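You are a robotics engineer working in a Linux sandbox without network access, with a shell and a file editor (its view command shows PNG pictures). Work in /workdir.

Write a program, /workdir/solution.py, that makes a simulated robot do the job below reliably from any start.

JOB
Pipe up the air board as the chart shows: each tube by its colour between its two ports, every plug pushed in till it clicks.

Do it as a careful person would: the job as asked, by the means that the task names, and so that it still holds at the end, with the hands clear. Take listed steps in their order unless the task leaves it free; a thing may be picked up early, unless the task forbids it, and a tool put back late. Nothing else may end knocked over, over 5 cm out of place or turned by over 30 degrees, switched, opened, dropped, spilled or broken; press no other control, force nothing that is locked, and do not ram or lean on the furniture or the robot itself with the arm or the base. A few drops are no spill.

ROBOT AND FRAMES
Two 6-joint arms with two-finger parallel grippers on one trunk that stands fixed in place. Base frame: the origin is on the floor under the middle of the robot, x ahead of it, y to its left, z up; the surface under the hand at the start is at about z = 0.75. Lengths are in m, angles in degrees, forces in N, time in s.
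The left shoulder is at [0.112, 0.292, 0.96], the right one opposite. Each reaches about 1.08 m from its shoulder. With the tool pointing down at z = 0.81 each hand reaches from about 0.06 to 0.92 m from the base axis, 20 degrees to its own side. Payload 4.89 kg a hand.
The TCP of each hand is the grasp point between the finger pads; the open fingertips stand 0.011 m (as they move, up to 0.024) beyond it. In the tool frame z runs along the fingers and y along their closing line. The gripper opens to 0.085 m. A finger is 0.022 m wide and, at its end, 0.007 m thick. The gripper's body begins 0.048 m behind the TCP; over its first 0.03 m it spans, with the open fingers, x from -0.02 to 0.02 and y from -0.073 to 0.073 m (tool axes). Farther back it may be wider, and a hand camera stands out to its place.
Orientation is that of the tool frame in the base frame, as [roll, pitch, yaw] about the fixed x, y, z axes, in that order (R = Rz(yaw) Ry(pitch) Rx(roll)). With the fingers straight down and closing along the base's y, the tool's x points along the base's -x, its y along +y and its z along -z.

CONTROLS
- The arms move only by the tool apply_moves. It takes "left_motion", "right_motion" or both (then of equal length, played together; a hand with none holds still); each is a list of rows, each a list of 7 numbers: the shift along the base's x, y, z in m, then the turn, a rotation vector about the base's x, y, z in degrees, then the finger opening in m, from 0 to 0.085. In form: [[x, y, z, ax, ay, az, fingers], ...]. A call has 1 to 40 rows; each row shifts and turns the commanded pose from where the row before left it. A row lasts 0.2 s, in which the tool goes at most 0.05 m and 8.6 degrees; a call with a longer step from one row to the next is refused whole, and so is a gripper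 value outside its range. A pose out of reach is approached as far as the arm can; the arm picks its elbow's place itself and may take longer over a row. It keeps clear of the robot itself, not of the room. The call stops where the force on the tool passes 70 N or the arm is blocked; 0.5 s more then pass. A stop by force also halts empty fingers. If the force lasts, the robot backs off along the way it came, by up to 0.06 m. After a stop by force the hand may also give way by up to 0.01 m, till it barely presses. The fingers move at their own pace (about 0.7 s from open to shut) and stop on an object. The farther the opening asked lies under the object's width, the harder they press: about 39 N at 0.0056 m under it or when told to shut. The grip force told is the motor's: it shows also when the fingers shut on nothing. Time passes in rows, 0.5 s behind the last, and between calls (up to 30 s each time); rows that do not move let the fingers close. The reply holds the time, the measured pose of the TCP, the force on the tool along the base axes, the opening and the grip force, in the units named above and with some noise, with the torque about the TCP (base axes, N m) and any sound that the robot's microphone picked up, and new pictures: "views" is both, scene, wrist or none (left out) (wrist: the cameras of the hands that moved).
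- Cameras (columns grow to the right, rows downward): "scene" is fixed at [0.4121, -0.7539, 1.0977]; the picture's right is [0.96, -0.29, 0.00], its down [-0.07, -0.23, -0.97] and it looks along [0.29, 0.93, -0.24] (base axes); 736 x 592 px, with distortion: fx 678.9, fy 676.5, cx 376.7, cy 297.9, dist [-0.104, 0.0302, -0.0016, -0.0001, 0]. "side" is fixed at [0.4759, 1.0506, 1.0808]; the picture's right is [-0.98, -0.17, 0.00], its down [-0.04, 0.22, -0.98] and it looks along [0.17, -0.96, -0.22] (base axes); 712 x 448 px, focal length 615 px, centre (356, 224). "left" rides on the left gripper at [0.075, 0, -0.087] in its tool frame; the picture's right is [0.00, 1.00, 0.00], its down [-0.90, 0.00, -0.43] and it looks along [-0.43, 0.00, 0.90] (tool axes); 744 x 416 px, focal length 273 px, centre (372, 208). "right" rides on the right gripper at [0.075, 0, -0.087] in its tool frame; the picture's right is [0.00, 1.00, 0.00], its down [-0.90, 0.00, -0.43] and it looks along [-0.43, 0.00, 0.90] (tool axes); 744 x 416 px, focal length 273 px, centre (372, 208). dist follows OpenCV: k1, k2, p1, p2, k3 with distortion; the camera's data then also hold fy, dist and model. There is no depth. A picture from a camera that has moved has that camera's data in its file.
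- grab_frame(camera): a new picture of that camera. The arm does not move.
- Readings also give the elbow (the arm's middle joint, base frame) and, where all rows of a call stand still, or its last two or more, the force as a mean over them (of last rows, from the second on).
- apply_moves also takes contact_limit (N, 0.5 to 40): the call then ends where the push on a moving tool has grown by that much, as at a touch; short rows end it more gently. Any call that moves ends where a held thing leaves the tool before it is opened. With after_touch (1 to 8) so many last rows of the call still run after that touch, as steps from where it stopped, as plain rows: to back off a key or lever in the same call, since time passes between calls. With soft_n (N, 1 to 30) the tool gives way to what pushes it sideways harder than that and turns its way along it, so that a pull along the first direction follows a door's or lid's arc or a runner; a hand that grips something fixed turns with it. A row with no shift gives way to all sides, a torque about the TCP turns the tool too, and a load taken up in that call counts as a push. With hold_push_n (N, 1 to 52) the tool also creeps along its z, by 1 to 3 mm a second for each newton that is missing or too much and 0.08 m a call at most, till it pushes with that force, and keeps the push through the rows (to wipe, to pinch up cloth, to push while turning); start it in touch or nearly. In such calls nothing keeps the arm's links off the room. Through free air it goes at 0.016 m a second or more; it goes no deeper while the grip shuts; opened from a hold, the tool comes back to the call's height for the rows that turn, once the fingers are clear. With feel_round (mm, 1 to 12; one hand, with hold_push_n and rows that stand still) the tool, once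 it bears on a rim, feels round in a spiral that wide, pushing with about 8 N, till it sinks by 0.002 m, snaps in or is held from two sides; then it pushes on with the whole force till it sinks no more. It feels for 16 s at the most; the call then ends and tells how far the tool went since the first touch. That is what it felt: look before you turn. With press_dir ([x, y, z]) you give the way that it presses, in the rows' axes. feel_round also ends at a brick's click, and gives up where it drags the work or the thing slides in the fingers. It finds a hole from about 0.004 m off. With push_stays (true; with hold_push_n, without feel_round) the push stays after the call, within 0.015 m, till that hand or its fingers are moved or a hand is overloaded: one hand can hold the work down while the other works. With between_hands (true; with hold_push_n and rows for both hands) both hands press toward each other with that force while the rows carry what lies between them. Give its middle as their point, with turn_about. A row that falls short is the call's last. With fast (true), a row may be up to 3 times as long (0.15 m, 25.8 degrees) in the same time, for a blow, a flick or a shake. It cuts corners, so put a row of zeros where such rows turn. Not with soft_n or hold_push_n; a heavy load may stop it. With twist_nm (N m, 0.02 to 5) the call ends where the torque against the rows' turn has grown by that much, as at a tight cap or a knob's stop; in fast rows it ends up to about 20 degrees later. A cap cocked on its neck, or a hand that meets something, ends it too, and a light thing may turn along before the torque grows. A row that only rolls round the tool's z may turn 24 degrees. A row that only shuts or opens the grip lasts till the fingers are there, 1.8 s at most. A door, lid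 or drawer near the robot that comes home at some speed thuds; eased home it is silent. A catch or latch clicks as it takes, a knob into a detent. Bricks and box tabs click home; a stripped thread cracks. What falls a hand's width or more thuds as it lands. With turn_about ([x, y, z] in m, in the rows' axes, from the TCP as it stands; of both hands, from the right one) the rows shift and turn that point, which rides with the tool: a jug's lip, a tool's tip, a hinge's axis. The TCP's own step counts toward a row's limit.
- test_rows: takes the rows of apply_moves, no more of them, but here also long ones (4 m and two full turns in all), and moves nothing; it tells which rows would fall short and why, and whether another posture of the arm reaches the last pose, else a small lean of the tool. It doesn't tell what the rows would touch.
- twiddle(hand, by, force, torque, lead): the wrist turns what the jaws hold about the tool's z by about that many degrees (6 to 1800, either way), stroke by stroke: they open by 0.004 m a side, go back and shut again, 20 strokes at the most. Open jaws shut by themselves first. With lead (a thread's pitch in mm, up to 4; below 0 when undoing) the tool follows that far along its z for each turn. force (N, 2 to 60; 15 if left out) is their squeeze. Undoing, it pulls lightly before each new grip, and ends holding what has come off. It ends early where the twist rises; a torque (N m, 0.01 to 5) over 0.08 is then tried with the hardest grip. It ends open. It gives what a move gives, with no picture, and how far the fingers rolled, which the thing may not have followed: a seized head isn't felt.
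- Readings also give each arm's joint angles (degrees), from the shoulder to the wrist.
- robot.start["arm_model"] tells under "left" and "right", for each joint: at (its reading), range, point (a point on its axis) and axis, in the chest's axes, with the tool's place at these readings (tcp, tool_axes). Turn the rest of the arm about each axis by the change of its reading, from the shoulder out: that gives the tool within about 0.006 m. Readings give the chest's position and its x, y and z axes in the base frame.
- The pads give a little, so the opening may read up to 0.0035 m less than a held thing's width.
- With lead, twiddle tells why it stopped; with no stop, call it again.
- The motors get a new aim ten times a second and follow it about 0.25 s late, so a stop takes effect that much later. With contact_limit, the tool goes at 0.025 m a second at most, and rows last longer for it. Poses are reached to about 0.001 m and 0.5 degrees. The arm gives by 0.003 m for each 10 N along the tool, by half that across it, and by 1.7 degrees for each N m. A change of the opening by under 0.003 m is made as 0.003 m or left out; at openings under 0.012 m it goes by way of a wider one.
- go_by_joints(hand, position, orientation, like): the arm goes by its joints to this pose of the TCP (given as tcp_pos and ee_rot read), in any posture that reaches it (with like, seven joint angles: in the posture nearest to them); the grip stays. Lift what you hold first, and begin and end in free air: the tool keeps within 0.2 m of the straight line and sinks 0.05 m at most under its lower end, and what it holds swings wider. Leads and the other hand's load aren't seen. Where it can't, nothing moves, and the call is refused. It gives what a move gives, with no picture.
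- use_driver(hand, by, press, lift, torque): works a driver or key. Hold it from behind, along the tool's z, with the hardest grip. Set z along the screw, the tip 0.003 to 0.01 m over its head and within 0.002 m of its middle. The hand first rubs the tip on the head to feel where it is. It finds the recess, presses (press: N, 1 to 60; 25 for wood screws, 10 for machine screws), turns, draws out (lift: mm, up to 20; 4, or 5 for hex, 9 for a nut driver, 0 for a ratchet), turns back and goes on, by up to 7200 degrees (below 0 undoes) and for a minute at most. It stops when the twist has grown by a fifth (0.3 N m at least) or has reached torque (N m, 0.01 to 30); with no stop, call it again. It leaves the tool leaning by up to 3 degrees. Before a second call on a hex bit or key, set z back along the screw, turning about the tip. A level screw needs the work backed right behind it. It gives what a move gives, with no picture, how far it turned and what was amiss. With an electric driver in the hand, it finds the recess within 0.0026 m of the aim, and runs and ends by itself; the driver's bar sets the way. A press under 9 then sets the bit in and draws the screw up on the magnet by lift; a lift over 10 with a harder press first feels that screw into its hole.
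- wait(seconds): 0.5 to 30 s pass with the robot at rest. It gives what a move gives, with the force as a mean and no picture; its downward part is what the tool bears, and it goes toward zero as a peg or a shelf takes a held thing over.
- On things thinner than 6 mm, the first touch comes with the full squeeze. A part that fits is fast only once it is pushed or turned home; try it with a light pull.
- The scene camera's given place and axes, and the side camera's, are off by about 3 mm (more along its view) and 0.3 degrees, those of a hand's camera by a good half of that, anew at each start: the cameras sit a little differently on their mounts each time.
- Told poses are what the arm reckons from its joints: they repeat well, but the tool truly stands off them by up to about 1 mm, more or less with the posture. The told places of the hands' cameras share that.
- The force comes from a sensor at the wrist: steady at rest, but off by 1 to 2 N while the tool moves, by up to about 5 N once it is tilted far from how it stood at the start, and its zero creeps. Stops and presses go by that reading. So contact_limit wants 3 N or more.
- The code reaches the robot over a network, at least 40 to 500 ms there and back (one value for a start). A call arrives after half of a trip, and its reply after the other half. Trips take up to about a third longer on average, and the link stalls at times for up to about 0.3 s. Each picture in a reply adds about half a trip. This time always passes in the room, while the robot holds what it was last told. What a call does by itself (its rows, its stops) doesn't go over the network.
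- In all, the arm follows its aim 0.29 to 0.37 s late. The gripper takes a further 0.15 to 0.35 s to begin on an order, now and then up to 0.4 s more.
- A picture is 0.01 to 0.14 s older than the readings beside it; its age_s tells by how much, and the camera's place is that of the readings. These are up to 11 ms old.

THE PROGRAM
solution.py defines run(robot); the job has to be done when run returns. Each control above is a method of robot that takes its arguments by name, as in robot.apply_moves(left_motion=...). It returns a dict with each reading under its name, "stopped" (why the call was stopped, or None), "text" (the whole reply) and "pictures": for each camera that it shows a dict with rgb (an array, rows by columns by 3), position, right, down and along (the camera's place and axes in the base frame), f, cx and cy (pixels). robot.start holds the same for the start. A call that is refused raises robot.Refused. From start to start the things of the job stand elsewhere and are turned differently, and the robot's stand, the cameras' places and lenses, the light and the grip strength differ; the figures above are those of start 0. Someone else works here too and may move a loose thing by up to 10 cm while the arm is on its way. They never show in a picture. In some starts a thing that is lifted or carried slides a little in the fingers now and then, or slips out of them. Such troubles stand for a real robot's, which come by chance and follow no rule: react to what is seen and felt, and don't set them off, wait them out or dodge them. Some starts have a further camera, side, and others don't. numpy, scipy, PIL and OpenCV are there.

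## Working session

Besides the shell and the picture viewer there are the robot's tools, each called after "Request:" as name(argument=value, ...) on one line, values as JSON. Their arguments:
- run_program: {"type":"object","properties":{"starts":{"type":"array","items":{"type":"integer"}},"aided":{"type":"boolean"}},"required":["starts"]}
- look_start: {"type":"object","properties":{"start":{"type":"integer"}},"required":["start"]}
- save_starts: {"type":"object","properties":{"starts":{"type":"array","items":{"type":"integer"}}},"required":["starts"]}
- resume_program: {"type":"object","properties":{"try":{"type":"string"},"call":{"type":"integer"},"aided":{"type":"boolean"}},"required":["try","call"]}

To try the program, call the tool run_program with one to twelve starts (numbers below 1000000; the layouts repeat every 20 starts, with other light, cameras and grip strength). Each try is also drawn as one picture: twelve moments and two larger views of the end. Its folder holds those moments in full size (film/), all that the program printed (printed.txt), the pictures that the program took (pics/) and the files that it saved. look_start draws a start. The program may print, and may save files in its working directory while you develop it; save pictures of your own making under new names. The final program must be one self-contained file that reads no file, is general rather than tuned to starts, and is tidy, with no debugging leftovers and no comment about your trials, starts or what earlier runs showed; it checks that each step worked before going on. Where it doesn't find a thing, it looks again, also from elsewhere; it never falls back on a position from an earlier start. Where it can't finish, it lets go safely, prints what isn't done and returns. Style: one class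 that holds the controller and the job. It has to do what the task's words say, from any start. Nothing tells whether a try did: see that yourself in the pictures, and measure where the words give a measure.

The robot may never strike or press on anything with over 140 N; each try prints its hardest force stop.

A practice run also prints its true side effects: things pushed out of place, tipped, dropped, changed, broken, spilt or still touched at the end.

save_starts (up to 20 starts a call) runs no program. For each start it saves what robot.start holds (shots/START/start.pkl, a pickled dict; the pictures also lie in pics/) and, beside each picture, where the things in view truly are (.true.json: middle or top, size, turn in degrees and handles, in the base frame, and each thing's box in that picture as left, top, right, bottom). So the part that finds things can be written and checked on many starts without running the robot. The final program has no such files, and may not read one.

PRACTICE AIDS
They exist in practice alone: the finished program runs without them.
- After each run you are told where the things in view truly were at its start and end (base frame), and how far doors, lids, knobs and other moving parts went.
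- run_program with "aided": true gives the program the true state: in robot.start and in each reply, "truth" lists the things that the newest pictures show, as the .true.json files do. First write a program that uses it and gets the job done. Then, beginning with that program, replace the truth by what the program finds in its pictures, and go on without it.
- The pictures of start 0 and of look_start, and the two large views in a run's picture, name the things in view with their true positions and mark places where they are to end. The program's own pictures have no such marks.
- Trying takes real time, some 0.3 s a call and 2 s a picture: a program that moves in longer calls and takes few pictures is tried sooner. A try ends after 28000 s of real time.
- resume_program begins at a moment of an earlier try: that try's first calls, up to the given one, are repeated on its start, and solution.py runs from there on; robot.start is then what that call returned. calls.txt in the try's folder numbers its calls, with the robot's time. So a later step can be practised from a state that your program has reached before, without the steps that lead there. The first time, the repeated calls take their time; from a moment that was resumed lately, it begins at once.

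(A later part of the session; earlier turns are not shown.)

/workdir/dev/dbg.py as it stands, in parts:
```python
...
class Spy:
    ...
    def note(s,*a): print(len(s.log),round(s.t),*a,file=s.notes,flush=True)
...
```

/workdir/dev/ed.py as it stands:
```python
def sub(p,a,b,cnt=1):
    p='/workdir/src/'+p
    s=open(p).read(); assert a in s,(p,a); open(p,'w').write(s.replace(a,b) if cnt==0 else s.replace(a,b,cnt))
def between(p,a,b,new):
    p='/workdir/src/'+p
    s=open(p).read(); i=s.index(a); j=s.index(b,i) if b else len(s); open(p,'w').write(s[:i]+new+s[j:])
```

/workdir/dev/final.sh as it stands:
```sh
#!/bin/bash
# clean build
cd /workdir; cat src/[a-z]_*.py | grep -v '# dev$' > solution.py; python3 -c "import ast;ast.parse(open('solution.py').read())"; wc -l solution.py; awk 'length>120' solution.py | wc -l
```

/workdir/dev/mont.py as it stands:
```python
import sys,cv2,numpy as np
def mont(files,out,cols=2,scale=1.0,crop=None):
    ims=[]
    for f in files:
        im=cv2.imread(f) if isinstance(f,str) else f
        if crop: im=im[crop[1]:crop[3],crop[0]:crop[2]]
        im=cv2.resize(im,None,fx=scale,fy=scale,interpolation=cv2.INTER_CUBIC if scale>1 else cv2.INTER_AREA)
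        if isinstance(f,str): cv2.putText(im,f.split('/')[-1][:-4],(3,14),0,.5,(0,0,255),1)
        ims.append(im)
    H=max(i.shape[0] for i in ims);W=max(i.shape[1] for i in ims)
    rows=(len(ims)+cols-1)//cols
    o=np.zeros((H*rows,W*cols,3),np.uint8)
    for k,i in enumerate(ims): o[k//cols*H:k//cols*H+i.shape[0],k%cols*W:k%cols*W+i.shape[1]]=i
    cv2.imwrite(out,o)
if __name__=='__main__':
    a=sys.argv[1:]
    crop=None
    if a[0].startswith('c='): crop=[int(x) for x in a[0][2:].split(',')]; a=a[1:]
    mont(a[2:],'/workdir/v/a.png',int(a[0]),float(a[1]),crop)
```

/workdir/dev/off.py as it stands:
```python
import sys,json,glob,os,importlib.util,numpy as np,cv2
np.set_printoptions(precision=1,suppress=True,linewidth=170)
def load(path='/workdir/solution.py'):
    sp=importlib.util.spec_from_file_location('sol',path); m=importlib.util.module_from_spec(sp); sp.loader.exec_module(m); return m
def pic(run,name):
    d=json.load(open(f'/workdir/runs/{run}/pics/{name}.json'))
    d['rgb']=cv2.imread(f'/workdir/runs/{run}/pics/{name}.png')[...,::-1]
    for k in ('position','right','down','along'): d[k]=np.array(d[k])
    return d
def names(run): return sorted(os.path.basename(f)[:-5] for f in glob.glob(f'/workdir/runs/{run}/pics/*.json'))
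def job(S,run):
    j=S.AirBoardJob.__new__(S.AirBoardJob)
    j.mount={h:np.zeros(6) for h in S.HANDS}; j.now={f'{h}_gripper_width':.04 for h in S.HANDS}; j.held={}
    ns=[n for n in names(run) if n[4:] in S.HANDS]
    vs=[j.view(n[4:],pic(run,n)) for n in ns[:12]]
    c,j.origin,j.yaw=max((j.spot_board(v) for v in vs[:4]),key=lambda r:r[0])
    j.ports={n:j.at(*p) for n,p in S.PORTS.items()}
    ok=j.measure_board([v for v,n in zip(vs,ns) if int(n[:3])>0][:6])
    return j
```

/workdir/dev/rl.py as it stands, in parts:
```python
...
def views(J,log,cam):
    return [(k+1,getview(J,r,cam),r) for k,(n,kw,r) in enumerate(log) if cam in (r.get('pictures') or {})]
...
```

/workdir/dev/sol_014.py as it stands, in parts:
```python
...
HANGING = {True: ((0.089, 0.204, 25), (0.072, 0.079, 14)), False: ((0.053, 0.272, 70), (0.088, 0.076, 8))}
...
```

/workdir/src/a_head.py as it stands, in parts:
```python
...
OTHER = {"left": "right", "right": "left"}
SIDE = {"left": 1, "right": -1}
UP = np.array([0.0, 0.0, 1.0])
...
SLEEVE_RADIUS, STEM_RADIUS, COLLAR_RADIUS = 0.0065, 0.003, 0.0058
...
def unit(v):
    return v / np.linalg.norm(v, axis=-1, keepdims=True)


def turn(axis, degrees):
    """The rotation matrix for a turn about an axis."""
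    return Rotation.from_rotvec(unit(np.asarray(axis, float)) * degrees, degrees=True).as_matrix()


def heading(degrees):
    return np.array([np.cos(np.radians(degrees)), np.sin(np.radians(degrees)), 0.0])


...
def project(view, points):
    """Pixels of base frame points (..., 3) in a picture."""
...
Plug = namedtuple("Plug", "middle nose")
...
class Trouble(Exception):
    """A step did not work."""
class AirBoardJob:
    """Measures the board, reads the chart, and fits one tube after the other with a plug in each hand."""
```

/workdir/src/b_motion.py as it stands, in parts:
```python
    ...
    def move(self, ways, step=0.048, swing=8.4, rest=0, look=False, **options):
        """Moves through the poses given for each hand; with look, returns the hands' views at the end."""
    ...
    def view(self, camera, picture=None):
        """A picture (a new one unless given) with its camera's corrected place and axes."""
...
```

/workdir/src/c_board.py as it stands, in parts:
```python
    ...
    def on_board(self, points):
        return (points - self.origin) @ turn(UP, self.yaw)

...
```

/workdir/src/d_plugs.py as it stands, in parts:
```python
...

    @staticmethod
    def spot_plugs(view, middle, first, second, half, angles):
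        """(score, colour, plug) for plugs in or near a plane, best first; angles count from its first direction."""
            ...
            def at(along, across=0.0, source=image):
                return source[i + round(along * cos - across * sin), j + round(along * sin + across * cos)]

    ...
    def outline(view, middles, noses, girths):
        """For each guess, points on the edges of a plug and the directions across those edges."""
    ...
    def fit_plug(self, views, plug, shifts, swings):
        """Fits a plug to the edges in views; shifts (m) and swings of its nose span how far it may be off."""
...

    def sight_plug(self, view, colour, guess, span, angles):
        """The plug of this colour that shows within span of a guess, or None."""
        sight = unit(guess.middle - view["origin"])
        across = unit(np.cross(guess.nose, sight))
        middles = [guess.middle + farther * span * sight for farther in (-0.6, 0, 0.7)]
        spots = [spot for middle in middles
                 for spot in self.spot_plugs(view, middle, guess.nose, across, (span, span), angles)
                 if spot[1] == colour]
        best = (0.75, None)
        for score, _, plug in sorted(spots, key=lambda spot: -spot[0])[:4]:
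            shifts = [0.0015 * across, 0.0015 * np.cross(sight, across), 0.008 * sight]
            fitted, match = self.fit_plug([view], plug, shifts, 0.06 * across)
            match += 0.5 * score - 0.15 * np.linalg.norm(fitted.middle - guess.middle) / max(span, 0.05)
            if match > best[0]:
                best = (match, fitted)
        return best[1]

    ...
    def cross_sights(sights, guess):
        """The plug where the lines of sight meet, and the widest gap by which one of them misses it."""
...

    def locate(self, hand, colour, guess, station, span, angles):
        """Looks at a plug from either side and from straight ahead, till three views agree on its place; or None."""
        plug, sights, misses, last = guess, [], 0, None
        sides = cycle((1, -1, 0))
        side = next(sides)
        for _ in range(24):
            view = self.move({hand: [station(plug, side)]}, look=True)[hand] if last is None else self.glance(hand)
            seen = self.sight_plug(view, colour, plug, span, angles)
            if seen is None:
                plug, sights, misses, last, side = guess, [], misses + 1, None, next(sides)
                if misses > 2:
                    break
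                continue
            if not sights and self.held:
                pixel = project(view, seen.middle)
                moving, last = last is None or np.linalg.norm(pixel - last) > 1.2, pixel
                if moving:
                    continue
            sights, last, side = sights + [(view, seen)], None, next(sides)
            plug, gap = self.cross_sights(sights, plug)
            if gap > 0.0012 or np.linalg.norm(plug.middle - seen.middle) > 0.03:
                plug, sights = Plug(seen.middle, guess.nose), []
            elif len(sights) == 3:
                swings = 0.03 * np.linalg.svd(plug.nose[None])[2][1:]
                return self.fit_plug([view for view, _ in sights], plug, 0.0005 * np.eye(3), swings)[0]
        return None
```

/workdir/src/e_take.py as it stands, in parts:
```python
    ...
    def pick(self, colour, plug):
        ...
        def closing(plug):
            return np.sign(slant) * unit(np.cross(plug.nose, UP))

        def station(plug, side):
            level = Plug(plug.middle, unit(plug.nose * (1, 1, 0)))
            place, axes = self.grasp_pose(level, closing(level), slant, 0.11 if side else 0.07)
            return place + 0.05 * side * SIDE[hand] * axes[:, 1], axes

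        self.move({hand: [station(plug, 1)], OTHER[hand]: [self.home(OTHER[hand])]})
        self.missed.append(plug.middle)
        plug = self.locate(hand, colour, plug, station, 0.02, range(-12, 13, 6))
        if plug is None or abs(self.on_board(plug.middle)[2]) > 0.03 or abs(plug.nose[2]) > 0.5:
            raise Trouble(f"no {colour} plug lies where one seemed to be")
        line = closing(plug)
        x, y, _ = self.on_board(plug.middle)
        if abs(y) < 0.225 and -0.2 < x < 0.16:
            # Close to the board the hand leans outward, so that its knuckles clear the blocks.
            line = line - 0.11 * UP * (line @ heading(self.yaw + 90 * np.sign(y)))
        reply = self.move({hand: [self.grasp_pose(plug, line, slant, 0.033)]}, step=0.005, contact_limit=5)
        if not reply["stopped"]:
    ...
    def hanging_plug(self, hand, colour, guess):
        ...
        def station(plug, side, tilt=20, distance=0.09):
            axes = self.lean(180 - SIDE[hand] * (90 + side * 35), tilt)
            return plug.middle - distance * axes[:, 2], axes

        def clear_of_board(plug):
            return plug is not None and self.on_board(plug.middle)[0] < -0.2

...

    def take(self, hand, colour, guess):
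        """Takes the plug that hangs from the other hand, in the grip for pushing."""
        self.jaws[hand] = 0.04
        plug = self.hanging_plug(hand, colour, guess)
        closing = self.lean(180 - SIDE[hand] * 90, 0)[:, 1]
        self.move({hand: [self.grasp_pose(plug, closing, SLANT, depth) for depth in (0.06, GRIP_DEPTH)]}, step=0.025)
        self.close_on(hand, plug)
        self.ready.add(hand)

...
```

```bash
cd /workdir && nproc && cat > dev/hang_set.py <<'EOF'
import sys,pickle; sys.path.insert(0,'/workdir/dev')
from off import *
from multiprocessing import Pool
cv2.setNumThreads(1)
S=load('/workdir/dev/sol_014.py')
ORDER='black black blue blue blue black red yellow'.split()
def groups(run):
    out=[];last=None
    for n in names(run):
        if n[4:] not in S.HANDS: continue
        d=json.load(open(f'/workdir/runs/{run}/pics/{n}.json')); a=d['along']
        if abs(a[2]+.7)<.02 and abs(a[1])>.5 and int(n[:3])>8:
            if last is None or last[4:]!=n[4:] or int(n[:3])-int(last[:3])>4: out.append([])
            out[-1].append(n); last=n
    return out
def one(run):
    j=job(S,run); gs=groups(run)
    return run,dict(origin=j.origin,yaw=j.yaw,mount=j.mount,groups=gs)
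if __name__=='__main__':
    runs=sorted(os.path.basename(p) for p in glob.glob('/workdir/runs/014_*')+glob.glob('/workdir/runs/013_*'))
    with Pool(4) as p: R=dict(p.map(one,runs))
    pickle.dump(R,open('/workdir/dev/hang_set.pkl','wb'))
    for r,d in R.items(): print(r,len(d['groups']),[len(g) for g in d['groups']])
EOF
OMP_NUM_THREADS=1 python3 dev/hang_set.py
```

```text
2
013_start24 16 [5, 4, 4, 4, 5, 4, 6, 4, 4, 4, 4, 4, 5, 4, 4, 4]
013_start25 16 [5, 4, 4, 4, 5, 4, 4, 4, 5, 4, 4, 4, 5, 4, 4, 4]
013_start26 16 [4, 4, 4, 4, 5, 4, 6, 4, 5, 4, 5, 4, 5, 4, 4, 4]
013_start27 16 [4, 4, 6, 4, 5, 4, 5, 4, 5, 4, 4, 4, 6, 4, 5, 4]
013_start28 16 [4, 4, 5, 4, 5, 4, 4, 4, 5, 4, 4, 4, 5, 4, 4, 4]
013_start29 16 [6, 4, 5, 4, 5, 4, 5, 4, 4, 4, 4, 4, 5, 4, 4, 4]
013_start30 16 [4, 4, 4, 4, 5, 4, 5, 4, 5, 4, 4, 4, 5, 4, 5, 4]
013_start32 16 [5, 4, 4, 4, 5, 4, 4, 4, 4, 4, 4, 4, 5, 4, 4, 4]
014_start33 16 [5, 4, 5, 4, 4, 4, 5, 4, 4, 4, 4, 4, 6, 4, 4, 4]
014_start34 16 [12, 4, 11, 4, 5, 4, 5, 4, 4, 4, 4, 11, 5, 4, 6, 4]
014_start35 16 [4, 4, 4, 4, 5, 4, 4, 4, 5, 4, 4, 4, 7, 4, 4, 4]
014_start36 16 [4, 4, 4, 4, 5, 4, 4, 4, 5, 4, 4, 4, 5, 4, 4, 4]
014_start37 16 [4, 4, 4, 4, 5, 4, 6, 4, 4, 4, 4, 4, 5, 4, 4, 4]
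014_start38 16 [4, 4, 4, 4, 5, 4, 5, 4, 5, 4, 5, 4, 5, 4, 5, 4]
014_start39 16 [4, 4, 4, 4, 5, 4, 4, 4, 4, 4, 4, 4, 5, 4, 4, 4]
014_start40 17 [5, 4, 19, 4, 4, 4, 4, 4, 5, 4, 4, 45, 6, 6, 4, 4, 4]
014_start41 16 [4, 4, 4, 4, 5, 4, 6, 4, 5, 4, 5, 4, 6, 4, 4, 4]
014_start42 16 [4, 4, 6, 4, 4, 4, 5, 4, 5, 4, 5, 4, 6, 4, 4, 4]
```

```bash
cd /workdir && cat > /tmp/t2.py <<'EOF'
import sys,pickle; sys.path.insert(0,'/workdir/dev')
from off import *
from mont import mont
S=load(); R=pickle.load(open('/workdir/dev/hang_set.pkl','rb'))
def mk(run):
    j=S.AirBoardJob.__new__(S.AirBoardJob); d=R[run]; j.origin,j.yaw,j.mount=d['origin'],d['yaw'],d['mount']; j.now={f'{h}_gripper_width':.04 for h in S.HANDS}; j.held={}; return j
def crop(j,v,plug,k=6,txt=''):
    c=S.project(v,plug.middle).round().astype(int); x0,y0=c[0]-25,c[1]-40
    im=cv2.resize(v['rgb'][max(y0,0):y0+85,max(x0,0):x0+50,::-1].copy(),None,fx=k,fy=k,interpolation=cv2.INTER_CUBIC)
    pts,_=j.outline(v,plug.middle[None],plug.nose[None],np.array([[-.0003]]))
    for p in S.project(v,pts).reshape(-1,2): cv2.circle(im,(int((p[0]-x0+.5)*k),int((p[1]-y0+.5)*k)),1,(0,0,255),-1)
    cv2.putText(im,txt,(3,14),0,.45,(255,0,0),1)
    return im
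if __name__=='__main__':
  ims=[]
  for run,ns in (('014_start40',['337_left','338_left','347_left']),('014_start34',R['014_start34']['groups'][0][:5]),('014_start34',R['014_start34']['groups'][11][1:5])):
    j=mk(run)
    for n in ns:
        h=n[4:]; sd=S.SIDE[h]
        guess=S.Plug(j.at(-.27,sd*.078,.078),S.turn(S.heading(0),sd*12)@-S.UP)
        v=j.view(h,pic(run,n)); s=j.sight_plug(v,'black',guess,.05,range(-24,25,6))
        print(run,n,s and j.on_board(s.middle)*1000)
        ims.append(crop(j,v,s or guess,4,n))
  mont(ims,'/workdir/v/a.png',6)
EOF
python3 /tmp/t2.py
```

```text
014_start40 337_left [-269.3   66.    74.5]
014_start40 338_left [-267.3   64.9   73.4]
014_start40 347_left [-279.7   70.1  126. ]
014_start34 024_left [-262.1   96.8   81.5]
014_start34 026_left [-266.8   88.7   74.2]
014_start34 027_left [-267.1   88.2   73.6]
014_start34 028_left [-260.6   87.7   73.4]
014_start34 030_left [-253.8   76.2   67.8]
014_start34 337_left [-268.6   63.6   71.5]
014_start34 338_left [-267.3   64.7   73. ]
014_start34 339_left [-254.1   55.3   64.2]
014_start34 340_left [-254.1   56.1   65. ]
```

View /workdir/v/a.png

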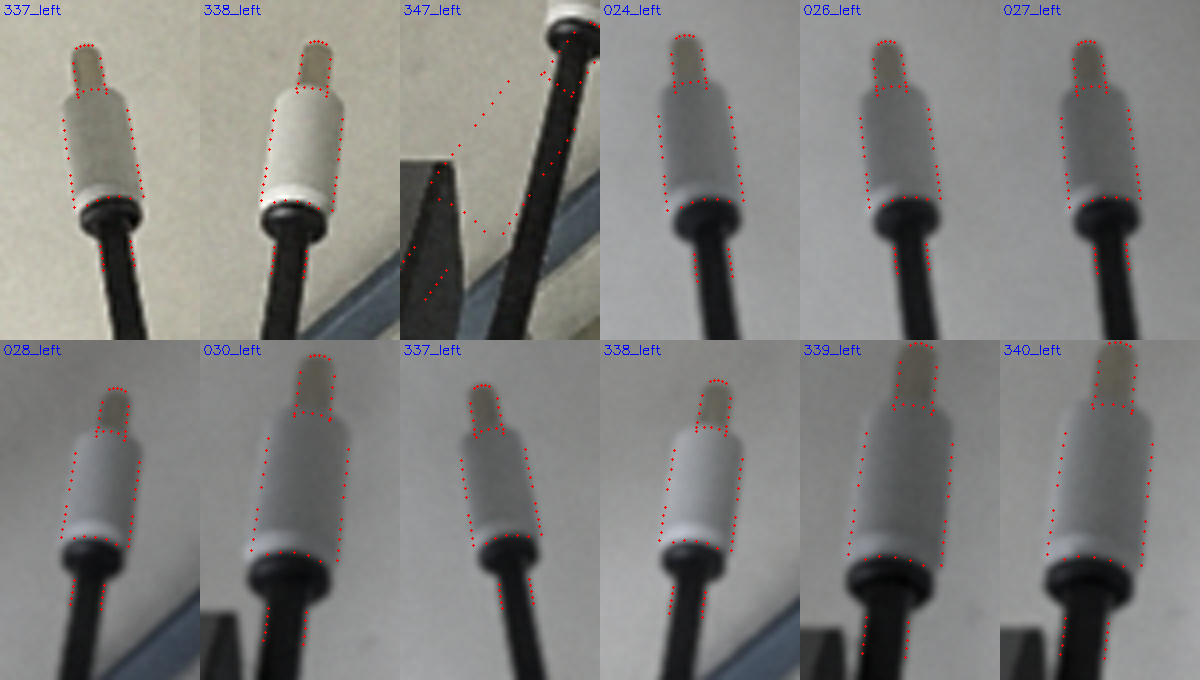

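```bash
cd /workdir && cat > /tmp/t3.py <<'EOF'
import sys; sys.path.insert(0,'/tmp')
from t2 import *
def cands(j,view,colour,guess,span,angles):
    sight = S.unit(guess.middle - view["origin"]); across = S.unit(np.cross(guess.nose, sight))
    for far in (-.6,0,.7):
        for sc,c,plug in j.spot_plugs(view,guess.middle+far*span*sight,guess.nose,across,(span,span),angles)[:3]:
            shifts = [0.0015 * across, 0.0015 * np.cross(sight, across), 0.008 * sight]
            f,m=j.fit_plug([view],plug,shifts,.06*across)
            print('    ',far,c,round(sc,2),j.on_board(plug.middle)*1000,'->',j.on_board(f.middle)*1000,round(m,2))
for run,trios in (('014_start40',[('337','338','339'),('345','346','347')]),('014_start34',[('027','028','030'),('337','338','339')])):
  j=mk(run)
  for trio in trios:
    sights=[];plug=S.Plug(j.at(-.27,.072,.079),S.turn(S.heading(0),14)@-S.UP)
    for n in trio:
        v=j.view('left',pic(run,n+'_left'))
        s=j.sight_plug(v,'black',plug,.05,range(-24,25,6))
        print(n); cands(j,v,'black',plug,.05,range(-24,25,6))
        if s is None: print(n,None); continue
        sights.append((v,s)); plug,gap=j.cross_sights(sights,plug)
        print(n,j.on_board(s.middle)*1000,S.project(v,s.middle),'->',j.on_board(plug.middle)*1000,round(gap*1000,2))
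EOF
python3 /tmp/t3.py
```

```text
337
     -0.6 red 0.73 [-263.6   82.2  139.4] -> [-258.1   86.7  146.4] 1.02
     -0.6 black 0.64 [-255.7   88.3   97.6] -> [-264.9   73.2   82.5] 1.06
     -0.6 black 0.51 [-247.8   77.6  122.8] -> [-249.7   79.2  129.1] 1.02
     0 black 0.91 [-266.5   70.7   76.6] -> [-271.6   62.6   69.9] 1.19
     0 red 0.66 [-275.3   63.4  125.3] -> [-268.    71.2  136. ] 1.05
     0 black 0.48 [-256.8   58.4  104.5] -> [-264.6   46.8   98.3] 0.93
     0.7 black 0.91 [-279.2   50.    52.9] -> [-272.4   61.4   68.2] 1.19
     0.7 black 0.45 [-269.5   35.2   90.5] -> [-266.8   42.2   94.6] 0.92
     0.7 black 0.24 [-327.6   71.1   75.7] -> [-323.3   76.6   87.7] 0.61
337 [-271.6   62.6   69.9] [377.1 196.7] -> [-271.6   62.6   69.9] 0.0
338
     -0.6 black 0.57 [-267.2   79.   132.1] -> [-268.8   82.   138. ] 0.74
     -0.6 black 0.52 [-247.2   95.1  108.6] -> [-241.4   91.8  106.8] 0.73
     -0.6 black 0.35 [-280.6   80.8   92.1] -> [-268.5   66.4   75.4] 1.22
     0 black 0.59 [-250.5   62.2  121.7] -> [-249.4   67.2  127.5] 0.85
     0 black 0.46 [-268.1   64.2   71.4] -> [-267.1   64.6   73. ] 1.24
     0 black 0.3 [-231.2   79.5   91.2] -> [-233.7   84.9   99.5] 0.76
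     0.7 black 0.58 [-249.2   46.2   50.5] -> [-245.7   37.7   45.3] 0.92
     0.7 black 0.22 [-245.3   43.4   72.5] -> [-246.2   35.1   68.2] 1.0
     0.7 black 0.21 [-259.9   31.3   90.9] -> [-260.9   33.3   84.5] 0.86
338 [-245.7   37.7   45.3] [378.6 206.6] -> [-267.2   67.7   79.4] 1.9
339
     -0.6 black 0.35 [-265.    87.7  103.5] -> [-262.8   86.1  106.6] 0.77
     -0.6 black 0.24 [-220.8   79.3  100.8] -> [-219.2   71.7   97. ] 0.62
     -0.6 red 0.19 [-302.1   91.4  115.7] -> [-301.   110.4  135.6] 0.52
     0 black 0.75 [-261.9   68.5   73.7] -> [-265.2   51.5   58.9] 1.09
     0 black 0.35 [-271.9   65.    89.8] -> [-269.9   67.9   91.8] 0.68
     0 red 0.19 [-314.8   70.2  101. ] -> [-317.3   68.1   95.9] 0.42
     0.7 black 0.88 [-265.    44.    48.8] -> [-265.3   50.8   58. ] 1.09
     0.7 black 0.34 [-277.1   40.3   66.7] -> [-278.    31.    60.4] 0.65
     0.7 black 0.15 [-259.7   26.4   96.1] -> [-261.6   22.5   91.5] 0.62
339 [-265.3   50.8   58. ] [340.6 195.9] -> [-265.4   67.3   77.7] 3.35
345
     -0.6 black 0.37 [-263.6   89.   111.4] -> [-265.    83.1  104.6] 0.7
     -0.6 red 0.21 [-295.9   94.2  119.9] -> [-294.2  108.8  133.9] 0.55
     -0.6 black 0.2 [-218.7   81.2  102.2] -> [-217.6   83.9  112.9] 0.68
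     0 black 0.77 [-258.3   70.    76.4] -> [-261.4   57.7   66.3] 1.05
     0 black 0.46 [-267.1   67.7   93.4] -> [-265.8   73.5   97.5] 0.72
     0 black 0.19 [-310.    74.7  104.4] -> [-314.8   68.1   97.7] 0.4
     0.7 black 0.85 [-261.6   45.9   51.8] -> [-261.7   55.6   63.8] 1.03
     0.7 black 0.26 [-272.4   43.3   71.8] -> [-271.2   54.    83.1] 0.7
     0.7 red 0.12 [-325.1   51.6   86.3] -> [-325.8   46.8   84.2] 0.42
345 [-261.7   55.6   63.8] [341.2 195.2] -> [-261.7   55.6   63.8] 0.0
346
     -0.6 black 0.87 [-256.9   76.8   84.6] -> [-267.3   63.    69.9] 1.22
     -0.6 black 0.59 [-266.8   72.6  122.4] -> [-262.7   72.   123.3] 1.0
     -0.6 black 0.29 [-250.7   60.   134.2] -> [-256.    58.1  131.4] 0.61
     0 black 0.9 [-269.5   60.2   63.7] -> [-267.9   62.3   68.9] 1.22
     0 black 0.52 [-281.4   55.1  109.4] -> [-269.5   63.3  123.7] 1.02
     0 black 0.2 [-304.8   75.4   84.8] -> [-306.8   74.4   87.8] 0.65
     0.7 black 0.89 [-284.1   40.9   39.1] -> [-271.2   58.3   63. ] 1.16
     0.7 black 0.22 [-297.8   36.1   88. ] -> [-289.9   44.2   98.4] 0.92
     0.7 black 0.2 [-314.3   52.2   63.6] -> [-315.    56.4   68.8] 0.49
346 [-267.9   62.3   68.9] [358.5 198.1] -> [-259.1   73.2   83. ] 0.35
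347
     -0.6 black 0.68 [-285.6   77.9  125.3] -> [-278.3   69.4  121. ] 0.98
     -0.6 black 0.6 [-237.6  104.1  123.3] -> [-231.9  104.   123.2] 0.75
     -0.6 black 0.57 [-261.3   87.7  141.5] -> [-266.4   92.5  148.7] 0.63
     0 black 0.67 [-275.8   59.2  107.1] -> [-274.5   57.6  111.6] 0.92
     0 black 0.47 [-264.3   71.8   76.4] -> [-263.6   65.4   73.7] 1.24
     0 black 0.44 [-219.8   89.9  104.3] -> [-227.6  100.4  119.1] 0.74
     0.7 black 0.56 [-265.1   36.2   90. ] -> [-270.7   50.9  104.2] 0.9
     0.7 black 0.5 [-251.6   50.5   55.7] -> [-242.7   33.5   40.2] 0.99
     0.7 black 0.29 [-208.9   68.2   81.4] -> [-203.6   66.1   80.1] 0.66
347 [-278.3   69.4  121. ] [340.1 229.5] -> [-262.7   62.9   87. ] 21.34
027
     -0.6 black 0.85 [-261.5   96.8   80.5] -> [-268.    86.9   71.8] 1.07
     -0.6 red 0.53 [-270.5   89.   130.1] -> [-267.2   92.1  133.4] 0.97
     -0.6 black 0.26 [-250.7   84.7  107.4] -> [-255.1   79.2  108.1] 0.73
     0 black 0.87 [-273.6   79.    58.1] -> [-269.1   85.2   69.4] 1.07
     0 red 0.63 [-282.6   69.   116.4] -> [-281.9   68.2  117. ] 0.96
     0 black 0.19 [-260.1   64.2   90.5] -> [-253.7   83.   114.8] 0.81
     0.7 black 0.86 [-286.7   57.4   33.1] -> [-276.    74.9   54.7] 0.94
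     0.7 red 0.61 [-299.3   47.2   99.6] -> [-291.    53.7  107.5] 0.96
     0.7 red 0.3 [-319.1   55.3  106.7] -> [-318.    55.8  107.2] 0.79
027 [-269.1   85.2   69.4] [375.5 193.8] -> [-269.1   85.2   69.4] 0.0
028
     -0.6 black 0.54 [-263.1   99.4  141.3] -> [-266.6  101.5  146.3] 0.84
     -0.6 black 0.53 [-281.6   95.   123. ] -> [-283.    98.5  132.8] 0.87
     -0.6 black 0.39 [-271.9  105.3   92.9] -> [-263.3   91.5   78.6] 1.0
     0 black 0.49 [-260.9   88.3   71.5] -> [-261.8   89.4   75.8] 1.0
     0 black 0.31 [-270.4   75.4  115.4] -> [-271.1   76.4  117.3] 0.79
     0 black 0.28 [-253.8   86.5   96.1] -> [-253.1   76.4   89.5] 0.92
     0.7 black 0.6 [-244.8   69.4   49.8] -> [-239.7   58.8   43.6] 0.93
     0.7 black 0.23 [-239.6   66.2   77.1] -> [-243.9   62.8   74.6] 0.95
     0.7 black 0.18 [-263.    54.9   82.7] -> [-257.8   53.5   75.6] 0.79
028 [-261.8   89.4   75.8] [367.7 195.3] -> [-264.    92.8   79.8] 0.22
030
     -0.6 black 0.42 [-255.1  111.5  106.8] -> [-252.6  112.4  112.8] 0.73
     -0.6 black 0.26 [-243.1  101.4  150. ] -> [-249.1   86.3  135.9] 0.61
     -0.6 black 0.21 [-268.8  113.8  112.1] -> [-268.8  112.5  113.6] 0.33
     0 black 0.79 [-251.3   90.2   77.5] -> [-253.3   80.6   72.3] 0.96
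     0 black 0.22 [-275.    92.4   96.8] -> [-276.2   85.5   93.8] 0.37
     0 black 0.15 [-313.   101.2   96.6] -> [-315.1  104.8  102.8] 0.49
     0.7 black 0.87 [-254.3   65.2   54.7] -> [-253.7   77.7   69.4] 0.95
     0.7 black 0.17 [-281.    67.9   75. ] -> [-279.4   70.7   82.5] 0.39
     0.7 black 0.12 [-249.1   58.2   89.1] -> [-253.7   52.6   84.2] 0.71
030 [-253.7   77.7   69.4] [345.7 208.5] -> [-259.7   91.    79.4] 7.76
337
     -0.6 red 0.56 [-262.9   82.5  136.4] -> [-261.2   82.1  133.7] 0.87
     -0.6 black 0.54 [-254.    87.7   96.4] -> [-261.9   74.8   84.3] 0.91
     -0.6 black 0.51 [-245.2   77.1  119.6] -> [-241.7   81.3  130. ] 0.79
     0 black 0.87 [-264.7   70.    75.4] -> [-269.3   62.6   70.2] 1.08
     0 black 0.58 [-255.9   57.7  105.3] -> [-253.1   69.   124.1] 1.02
     0 red 0.38 [-275.3   63.4  125.3] -> [-268.4   65.7  132.9] 0.94
     0.7 black 0.9 [-277.3   49.3   51.7] -> [-270.6   60.5   67.4] 1.07
     0.7 black 0.34 [-266.7   35.3   84.3] -> [-263.2   48.4  101.4] 0.88
     0.7 black 0.17 [-327.6   70.5   76.6] -> [-335.3   61.1   72.2] 0.53
337 [-270.6   60.5   67.4] [382.6 194.6] -> [-270.6   60.5   67.4] 0.0
338
     -0.6 black 0.55 [-289.3   66.1  123.4] -> [-290.4   71.7  127.5] 0.88
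     -0.6 black 0.47 [-265.4   77.1  130.7] -> [-271.6   87.   141.4] 0.65
     -0.6 black 0.42 [-244.3   93.5  107.4] -> [-239.1   91.4  106.3] 0.64
     0 black 0.45 [-264.3   63.8   67.3] -> [-267.3   64.7   72.9] 1.01
     0 black 0.2 [-286.4   46.3   93.4] -> [-289.1   49.    95.7] 0.36
     0 black 0.19 [-258.5   55.9  117. ] -> [-263.6   58.6  120.8] 0.83
     0.7 black 0.55 [-248.3   44.4   46.1] -> [-237.1   27.1   29.1] 0.91
     0.7 black 0.23 [-244.5   40.6   72. ] -> [-250.4   40.7   75. ] 0.95
     0.7 black 0.23 [-278.4   22.5   73. ] -> [-277.5   20.7   73. ] 0.35
338 [-267.3   64.7   72.9] [377.9 199.3] -> [-267.6   65.2   73.4] 0.07
339
     -0.6 black 0.47 [-241.7   71.3  140.5] -> [-247.4   67.4  135. ] 0.66
     -0.6 black 0.45 [-255.8   83.8   97. ] -> [-253.3   80.5   96.8] 0.73
     -0.6 black 0.23 [-216.    75.4   87.5] -> [-208.9   85.4   98. ] 0.45
     0 black 0.82 [-252.1   62.5   66.9] -> [-253.9   56.3   65.2] 0.97
     0 red 0.17 [-315.2   75.1   85.2] -> [-318.7   72.5   86.1] 0.43
     0 black 0.14 [-246.5   55.7   93.1] -> [-251.3   47.2   88.2] 0.64
     0.7 black 0.89 [-255.3   37.    44.4] -> [-254.3   53.9   62.4] 0.96
     0.7 black 0.17 [-281.6   39.2   67. ] -> [-281.3   37.8   70.2] 0.38
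     0.7 black 0.13 [-249.7   29.3   74.5] -> [-254.5   21.7   66.3] 0.69
339 [-254.3   53.9   62.4] [345.1 203.9] -> [-262.2   62.8   70.8] 9.1
```

```bash
cd /workdir && cat > dev/hang_cands.py <<'EOF'
import sys,pickle,time; sys.path.insert(0,'/workdir/dev')
from off import *
from multiprocessing import Pool
cv2.setNumThreads(1)
S=load('/workdir/dev/sol_014.py'); R=pickle.load(open('/workdir/dev/hang_set.pkl','rb'))
ORDER='black black blue blue blue black red yellow'.split()
def mk(run):
    j=S.AirBoardJob.__new__(S.AirBoardJob); d=R[run]; j.origin,j.yaw,j.mount=d['origin'],d['yaw'],d['mount']; j.now={f'{h}_gripper_width':.04 for h in S.HANDS}; j.held={}; return j
def cands(j,view,colour,guess,span,angles):
    sight = S.unit(guess.middle - view["origin"]); across = S.unit(np.cross(guess.nose, sight)); out=[]
    for far in (-.6,0,.7):
        for sc,c,plug in [s for s in j.spot_plugs(view,guess.middle+far*span*sight,guess.nose,across,(span,span),angles) if s[1]==colour][:5]:
            shifts = [0.0015 * across, 0.0015 * np.cross(sight, across), 0.008 * sight]
            f,m=j.fit_plug([view],plug,shifts,.06*across)
            out.append((far,float(sc),tuple(plug),tuple(f),float(m)))
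    return out
def one(run):
    j=mk(run); out=[]; rng=np.random.default_rng(1)
    gs=R[run]['groups']
    if len(gs)==17: gs=gs[:11]+gs[12:]
    for k,g in enumerate(gs):
        colour=ORDER[k//2]; h=g[0][4:]; sd=S.SIDE[h]
        _,(fy,fz,ft)=S.HANGING[k%2==1]
        guess=S.Plug(j.at(-.27,sd*fy,fz),S.turn(S.heading(0),sd*ft)@-S.UP)
        for n in g[-3:]:
            v=j.view(h,pic(run,n)); gs_=S.Plug(guess.middle+rng.normal(0,.005,3),guess.nose)
            out.append(dict(run=run,k=k,name=n,colour=colour,guess=tuple(gs_),origin=v['origin'],c=cands(j,v,colour,gs_,.05,range(-24,25,6))))
    return out
if __name__=='__main__':
    t=time.time()
    with Pool(2) as p: res=sum(p.map(one,sorted(R),1),[])
    pickle.dump(res,open('/workdir/dev/hang_cands.pkl','wb')); print(len(res),time.time()-t)
EOF
OMP_NUM_THREADS=1 OPENBLAS_NUM_THREADS=1 python3 dev/hang_cands.py
```

```text
864 293.137403011322
```

```bash
cd /workdir && cat > /tmp/t4.py <<'EOF'
import sys; sys.path.insert(0,'/workdir/dev')
from hang_cands import *
from itertools import product
res=pickle.load(open('/workdir/dev/hang_cands.pkl','rb'))
u=S.unit
rows=[]
for i in range(0,len(res),3):
    trio=res[i:i+3]; best=(-1,None,None)
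    for cs in product(*[sorted(r['c'],key=lambda c:-c[4])[:4] for r in trio]):
        p,gap=S.AirBoardJob.cross_sights([({'origin':r['origin']},S.Plug(*c[3])) for r,c in zip(trio,cs)],S.Plug(*trio[0]['guess']))
        sc=sum(c[4] for c in cs)-gap*300
        if sc>best[0]: best=(sc,p,gap)
    _,p,gap=best
    if gap is None or gap>.0012: print('no truth',trio[0]['run'],trio[0]['name'],gap); continue
    for r in trio:
        r['true']=p; r['ok']=[]
        for c in r['c']:
            ray=u(c[3][0]-r['origin']); d=p.middle-r['origin']; perp=np.linalg.norm(d-(d@ray)*ray); dep=np.linalg.norm(c[3][0]-p.middle)
            r['ok'].append(perp<.001 and dep<.025)
        rows.append(r)
def ev(name,top,w,wd=.15):
    bad=0; marg=[]
    for r in rows:
        idx=sorted(range(len(r['c'])),key=lambda i:-r['c'][i][1])[:top]
        val={i:r['c'][i][4]+w*r['c'][i][1]-wd*np.linalg.norm(r['c'][i][3][0]-r['guess'][0])/.05 for i in idx}
        g=max([v for i,v in val.items() if r['ok'][i]],default=-1); b=max([v for i,v in val.items() if not r['ok'][i] and np.linalg.norm(r['c'][i][3][0]-r['true'].middle)>.015],default=0)
        marg.append(g-b); bad+=g<b
    print(name,top,w,wd,'bad',bad,'margins',np.round(np.sort(marg)[:12],2))
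np.set_printoptions(precision=2)
print(len(rows))
for top in (4,8,15):
    for w in (.5,.25,0): ev('',top,w)
ev('',15,.25,0); ev('',15,0,0); ev('',15,.25,.3)
for col in S.HUES:
    t=np.array([max([c[4] for c,o in zip(r['c'],r['ok']) if o],default=0) for r in rows if r['colour']==col])
    f=np.array([max([c[4] for c in r['c'] if np.linalg.norm(c[3][0]-r['true'].middle)>.04],default=0) for r in rows if r['colour']==col])
    print(col,'true',np.percentile(t,[0,2,50,100]),'false',np.percentile(f,[50,90,98,100]))
dep=np.array([np.linalg.norm(r['true'].middle-r['origin'])-np.linalg.norm(max([c for c,o in zip(r['c'],r['ok']) if o],key=lambda c:c[4])[3][0]-r['origin']) for r in rows if any(r['ok'])])
print('depth err',np.percentile(dep*1000,[0,2,50,98,100]))
for k in (0,1):
    P=np.array([mk(r['run']).on_board(r['true'].middle)*(1,S.SIDE[r['name'][4:]],1) for r in rows[::3] if r['k']%2==k])*1000
    print(k,np.percentile(P,[0,50,100],axis=0))
EOF
python3 /tmp/t4.py
```

```text
864
 4 0.5 0.15 bad 1 margins [-1.9   0.05  0.07  0.07  0.08  0.08  0.08  0.09  0.1   0.11  0.11  0.12]
 4 0.25 0.15 bad 1 margins [-1.75  0.05  0.06  0.07  0.07  0.07  0.08  0.08  0.09  0.09  0.09  0.1 ]
 4 0 0.15 bad 1 margins [-1.6   0.04  0.05  0.05  0.05  0.06  0.07  0.07  0.08  0.08  0.08  0.08]
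 8 0.5 0.15 bad 0 margins [0.05 0.07 0.07 0.08 0.08 0.08 0.09 0.1  0.11 0.11 0.12 0.12]
 8 0.25 0.15 bad 0 margins [0.05 0.06 0.07 0.07 0.07 0.08 0.08 0.09 0.09 0.09 0.1  0.11]
 8 0 0.15 bad 0 margins [0.04 0.05 0.05 0.05 0.06 0.06 0.07 0.07 0.08 0.08 0.08 0.08]
 15 0.5 0.15 bad 0 margins [0.05 0.07 0.07 0.08 0.08 0.08 0.09 0.1  0.11 0.11 0.12 0.12]
 15 0.25 0.15 bad 0 margins [0.05 0.06 0.07 0.07 0.07 0.08 0.08 0.09 0.09 0.09 0.1  0.11]
 15 0 0.15 bad 0 margins [0.04 0.04 0.04 0.04 0.05 0.05 0.05 0.05 0.06 0.06 0.07 0.07]
 15 0.25 0 bad 1 margins [-0.    0.01  0.01  0.02  0.04  0.04  0.05  0.05  0.06  0.06  0.06  0.06]
 15 0 0 bad 6 margins [-0.05 -0.03 -0.03 -0.02 -0.02 -0.01  0.01  0.01  0.01  0.01  0.01  0.01]
 15 0.25 0.3 bad 0 margins [0.04 0.06 0.06 0.06 0.07 0.08 0.1  0.1  0.12 0.12 0.12 0.13]
red true [0.9  0.91 1.08 1.28] false [0.61 0.88 0.94 1.  ]
yellow true [0.74 0.78 1.01 1.21] false [0.53 0.79 0.85 0.89]
blue true [0.75 0.85 1.03 1.25] false [0.56 0.81 0.87 0.93]
black true [0.87 0.93 1.13 1.33] false [0.89 0.98 1.02 1.1 ]
depth err [-17.43 -11.94  -2.32   6.3   19.21]
0 [[-275.36   82.76   71.84]
 [-267.77   88.44   77.94]
 [-261.82   95.42   83.31]]
1 [[-280.09   60.66   68.78]
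 [-270.76   66.11   75.38]
 [-260.41   73.14   86.29]]
```

```bash
cd /workdir && grep -h "wide" runs/01[12]*/notes.txt | head -20; cat > /tmp/ed4.py <<'EOF'
import sys; sys.path.insert(0,'/workdir/dev')
from ed import sub, between
between('d_plugs.py','    def sight_plug(','    @staticmethod\n    def cross_sights','''    def sight_plug(self, view, colour, guess, span, angles, plausible):
        """The plausible plug of this colour that shows best within span of a guess, or None."""
        sight = unit(guess.middle - view["origin"])
        across = unit(np.cross(guess.nose, sight))
        shifts = [0.0015 * across, 0.0015 * np.cross(sight, across), 0.008 * sight]
        best = (0.75, None)
        for farther in (-0.6 * span, 0, 0.7 * span):
            spots = self.spot_plugs(view, guess.middle + farther * sight, guess.nose, across, (span, span), angles)
            for score, _, plug in [spot for spot in spots if spot[1] == colour][:5]:
                fitted, match = self.fit_plug([view], plug, shifts, 0.06 * across)
                match += 0.3 * score - 0.15 * np.linalg.norm(fitted.middle - guess.middle) / max(span, 0.05)
                if match > best[0] and plausible(fitted):
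                    best = (match, fitted)
        return best[1]

''')
sub('d_plugs.py','def locate(self, hand, colour, guess, station, span, angles):','def locate(self, hand, colour, guess, station, span, angles, plausible):')
sub('d_plugs.py','seen = self.sight_plug(view, colour, plug, span, angles)','seen = self.sight_plug(view, colour, plug, span, angles, plausible)')
sub('d_plugs.py','plug, sights = Plug(seen.middle, guess.nose), []','plug, sights = guess, []')
sub('d_plugs.py','for _ in range(24):','for _ in range(18):')
sub('e_take.py','''        self.move({hand: [station(plug, 1)], OTHER''','''        def lying(plug):
            return abs(self.on_board(plug.middle)[2] - SLEEVE_RADIUS) < 0.03

        self.move({hand: [station(plug, 1)], OTHER''')
sub('e_take.py','''station, 0.02, range(-12, 13, 6))
        if plug is None or abs(self.on_board(plug.middle)[2]) > 0.03 or abs(plug.nose[2]) > 0.5:''','''station, 0.02, range(-12, 13, 6), lying)
        if plug is None or abs(plug.nose[2]) > 0.5:''')
between('e_take.py','        def clear_of_board(plug):','    def take(','''        def in_the_open(plug):
            """Whether the hand can get at a plug without meeting the board or the other hand."""
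            x, y, z = self.on_board(plug.middle)
            return x < -0.2 and z < 0.16 and SIDE[hand] * (y - self.on_board(place)[1]) > 0.07

        place, axes = self.aim[OTHER[hand]]
        plug = self.locate(hand, colour, guess, station, 0.05, range(-24, 25, 6), in_the_open)
        if plug:
            return plug
        away = -0.04 * heading(self.yaw)
        guess = Plug(guess.middle + away + 0.04 * UP, guess.nose)
        for side in (0, 1, -1):
            view = self.move({hand: [station(guess, side, 40, 0.2)], OTHER[hand]: [(place + away, axes)]}, look=True)[hand]
            plug = self.sight_plug(view, colour, guess, 0.13, range(-70, 71, 10), in_the_open)
            self.note("NOTE wide", plug and self.on_board(plug.middle) * 1000, plug and plug.nose)  # dev
            plug = plug and self.locate(hand, colour, plug, station, 0.05, range(-48, 49, 8), in_the_open)
            if plug:
                return plug
        raise Trouble(f"the hanging {colour} plug was not seen at rest")

''')
sub('e_take.py','''            view = self.move({hand: [station(guess, side, 40, 0.2)], OTHER[hand]: [(place + away, axes)]}, look=True)[hand]
            plug = self.sight_plug(view, colour''','''            views = self.move({hand: [station(guess, side, 40, 0.2)], OTHER[hand]: [(place + away, axes)]}, look=True)
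            plug = self.sight_plug(views[hand], colour''')
EOF
python3 /tmp/ed4.py; dev/final.sh; cat > /tmp/t5.py <<'EOF'
import sys,time; sys.path.insert(0,'/tmp')
from t2 import *
def mkp(j,h,hy=-.08):
    def f(p):
        x,y,z=j.on_board(p.middle); return x<-.2 and z<.16 and (S.SIDE[h]*y-hy)>.07
    return f
for run,gs in (('014_start40',(2,11)),('014_start34',(0,2,11))):
  j=mk(run)
  for k in gs:
    for n in R[run]['groups'][k][:23]:
        h=n[4:]; sd=S.SIDE[h]; _,(fy,fz,ft)=S.HANGING[k%2==1]
        guess=S.Plug(j.at(-.27,sd*fy,fz),S.turn(S.heading(0),sd*ft)@-S.UP)
        v=j.view(h,pic(run,n)); t=time.time(); s=j.sight_plug(v,'black',guess,.05,range(-24,25,6),mkp(j,h))
        print(run,n,s and j.on_board(s.middle)*1000,round(time.time()-t,2))
j=mk('014_start40'); v=j.view('left',pic('014_start40','362_left')); t=time.time()
s=j.sight_plug(v,'black',S.Plug(j.at(-.31,.072,.119),S.turn(S.heading(0),14)@-S.UP),.13,range(-70,71,10),mkp(j,'left')); print(s and j.on_board(s.middle)*1000,time.time()-t)
EOF
python3 /tmp/t5.py
```

```text
85 197 NOTE wide [-250.79  -50.15  228.21] [ 0.71 -0.17 -0.68]
110 257 NOTE wide [-166.75  -26.64   69.23] [ 0.04 -0.22 -0.97]
204 479 NOTE wide [-230.26  146.56  221.78] [-0.51  0.12 -0.85]
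229 540 NOTE wide [-273.86   79.65  133.07] [-0.18  0.25 -0.95]
254 596 NOTE wide [-221.96   39.6   107.61] [ 0.09  0.19 -0.98]
308 732 NOTE wide [-256.98   12.5    81.44] [-0.49  0.12 -0.86]
333 789 NOTE wide [-237.78  165.6   170.94] [-0.81  0.53 -0.26]
358 843 NOTE wide [-266.4   102.41  149.69] [ 0.02  0.15 -0.99]
412 971 NOTE wide [-250.08   -2.26   81.47] [-0.23  0.13 -0.96]
437 1028 NOTE wide [-259.93   68.27  121.52] [-0.18  0.24 -0.95]
462 1086 NOTE wide [-298.02  158.94  191.38] [ 0.58  0.46 -0.67]
516 1221 NOTE wide [-238.14    4.04   85.83] [-0.05  0.14 -0.99]
541 1277 NOTE wide [-251.29   76.17  129.85] [-0.16  0.23 -0.96]
566 1337 NOTE wide [-269.72  105.55  152.74] [ 0.06  0.18 -0.98]
637 1515 NOTE wide [-238.84   11.08   86.89] [-0.05  0.14 -0.99]
662 1574 NOTE wide [-256.17   68.28  119.77] [-0.18  0.25 -0.95]
687 1636 NOTE wide [-214.53   29.25  101.82] [ 0.    0.14 -0.99]
741 1769 NOTE wide [-240.79   -4.49   73.11] [-0.16  0.14 -0.98]
766 1829 NOTE wide [-260.08   68.3   120.52] [-0.16  0.24 -0.96]
791 1892 NOTE wide [-292.24  149.61  184.43] [ 0.8   0.55 -0.24]
1020 solution.py
0
014_start40 090_left [-266.7   92.5   79.1] 0.94
014_start40 091_left [-266.5   92.8   79.2] 0.96
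014_start40 092_left [-268.    92.6   79. ] 0.94
014_start40 094_left [-261.3   88.3   76.7] 0.77
014_start40 095_left [-261.3   85.8   74.1] 0.77
014_start40 096_left [-265.5   88.5   76.4] 1.03
014_start40 097_left [-265.1   87.6   75.3] 1.0
014_start40 099_left [-265.6   91.2   81. ] 0.99
014_start40 100_left [-265.    86.8   74.9] 1.18
014_start40 101_left [-265.    89.1   77.3] 1.19
014_start40 102_left [-265.9   87.5   75.1] 1.2
014_start40 104_left [-258.3   81.7   71.9] 0.97
014_start40 105_left [-258.4   82.    72.1] 0.92
014_start40 106_left [-264.8   88.2   76.6] 1.04
014_start40 107_left [-264.6   87.2   75.4] 0.94
014_start40 109_left [-264.9   89.9   78.2] 1.09
014_start40 110_left [-265.    90.4   78.9] 1.21
014_start40 111_left [-264.8   87.9   76.2] 1.2
014_start40 112_left [-264.2   86.6   74.5] 1.17
014_start40 336_left [-271.7   62.4   69.6] 0.99
014_start40 337_left [-271.6   62.6   69.9] 1.03
014_start40 338_left [-265.5   62.4   70. ] 1.16
014_start40 339_left [-264.2   57.1   65.1] 0.83
014_start40 341_left [-264.1   58.3   66.5] 0.67
014_start40 342_left [-267.1   63.9   71.8] 1.13
014_start40 343_left [-261.5   61.9   68.7] 1.14
014_start40 344_left [-261.8   55.8   64. ] 0.86
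014_start40 345_left [-261.7   55.6   63.8] 0.91
014_start40 346_left [-266.8   63.7   70.8] 1.08
014_start40 347_left [-260.9   61.2   68. ] 1.22
014_start40 348_left [-264.2   63.1   70.5] 0.92
014_start40 349_left [-264.2   63.3   70.8] 0.69
014_start40 350_left [-266.8   63.2   70.5] 1.16
014_start40 351_left [-260.8   61.6   68.3] 1.12
014_start40 352_left [-260.    58.3   66.2] 0.86
014_start40 353_left [-260.    58.4   66.3] 0.73
014_start40 354_left [-266.    64.1   71. ] 1.16
014_start40 356_left [-260.6   61.3   67.4] 1.13
014_start40 357_left [-263.8   62.6   69. ] 0.93
014_start40 358_left [-263.8   62.4   68.8] 0.96
014_start40 359_left [-265.9   63.9   71. ] 1.1
014_start40 360_left [-260.    61.5   67.9] 1.02
014_start34 024_left [-260.6   99.1   84.5] 1.01
014_start34 026_left [-262.9   94.5   82.4] 0.96
014_start34 027_left [-263.1   94.2   82. ] 0.99
014_start34 028_left [-265.5   94.8   83.2] 0.95
014_start34 030_left [-253.    82.8   74.7] 0.84
014_start34 031_left [-253.    82.9   75. ] 0.81
014_start34 032_left [-261.4   90.4   79.6] 0.91
014_start34 034_left [-262.9   90.7   80.8] 0.73
014_start34 035_left [-261.4   88.5   78. ] 0.98
014_start34 037_left [-261.6   88.8   78.4] 1.04
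014_start34 038_left [-261.4   90.4   79.7] 0.99
014_start34 039_left [-262.8   90.3   80.3] 0.9
014_start34 098_left [-266.5   93.8   79. ] 1.0
014_start34 099_left [-266.6   93.6   78.9] 1.08
014_start34 100_left [-269.7   94.    79.6] 0.95
014_start34 102_left [-257.4   83.9   72.3] 0.89
014_start34 103_left [-257.3   83.9   72.2] 0.83
014_start34 104_left [-264.    90.1   77.2] 0.92
014_start34 105_left [-265.7   89.9   77.1] 1.03
014_start34 107_left [-264.2   86.9   73.9] 1.18
014_start34 108_left [-264.3   87.1   73.9] 1.13
014_start34 109_left [-263.9   90.2   77.1] 1.19
014_start34 110_left [-266.    90.1   77.2] 1.07
014_start34 336_left [-269.4   62.4   70. ] 1.11
014_start34 337_left [-269.3   62.6   70.2] 1.19
014_start34 338_left [-265.5   62.2   69.6] 1.04
014_start34 339_left [-254.7   50.4   58.8] 0.96
014_start34 340_left [-254.9   50.4   58.9] 0.9
014_start34 341_left [-261.2   64.5   71.3] 1.1
014_start34 342_left [-262.    47.7   99.9] 0.95
014_start34 343_left [-260.1   58.7   65.5] 1.11
014_start34 344_left [-260.    58.2   65.1] 1.06
014_start34 345_left [-262.    63.5   70. ] 1.07
014_start34 346_left [-258.2   62.    68.5] 0.99
[-278.6   65.9   77.7] 1.1484904289245605
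```

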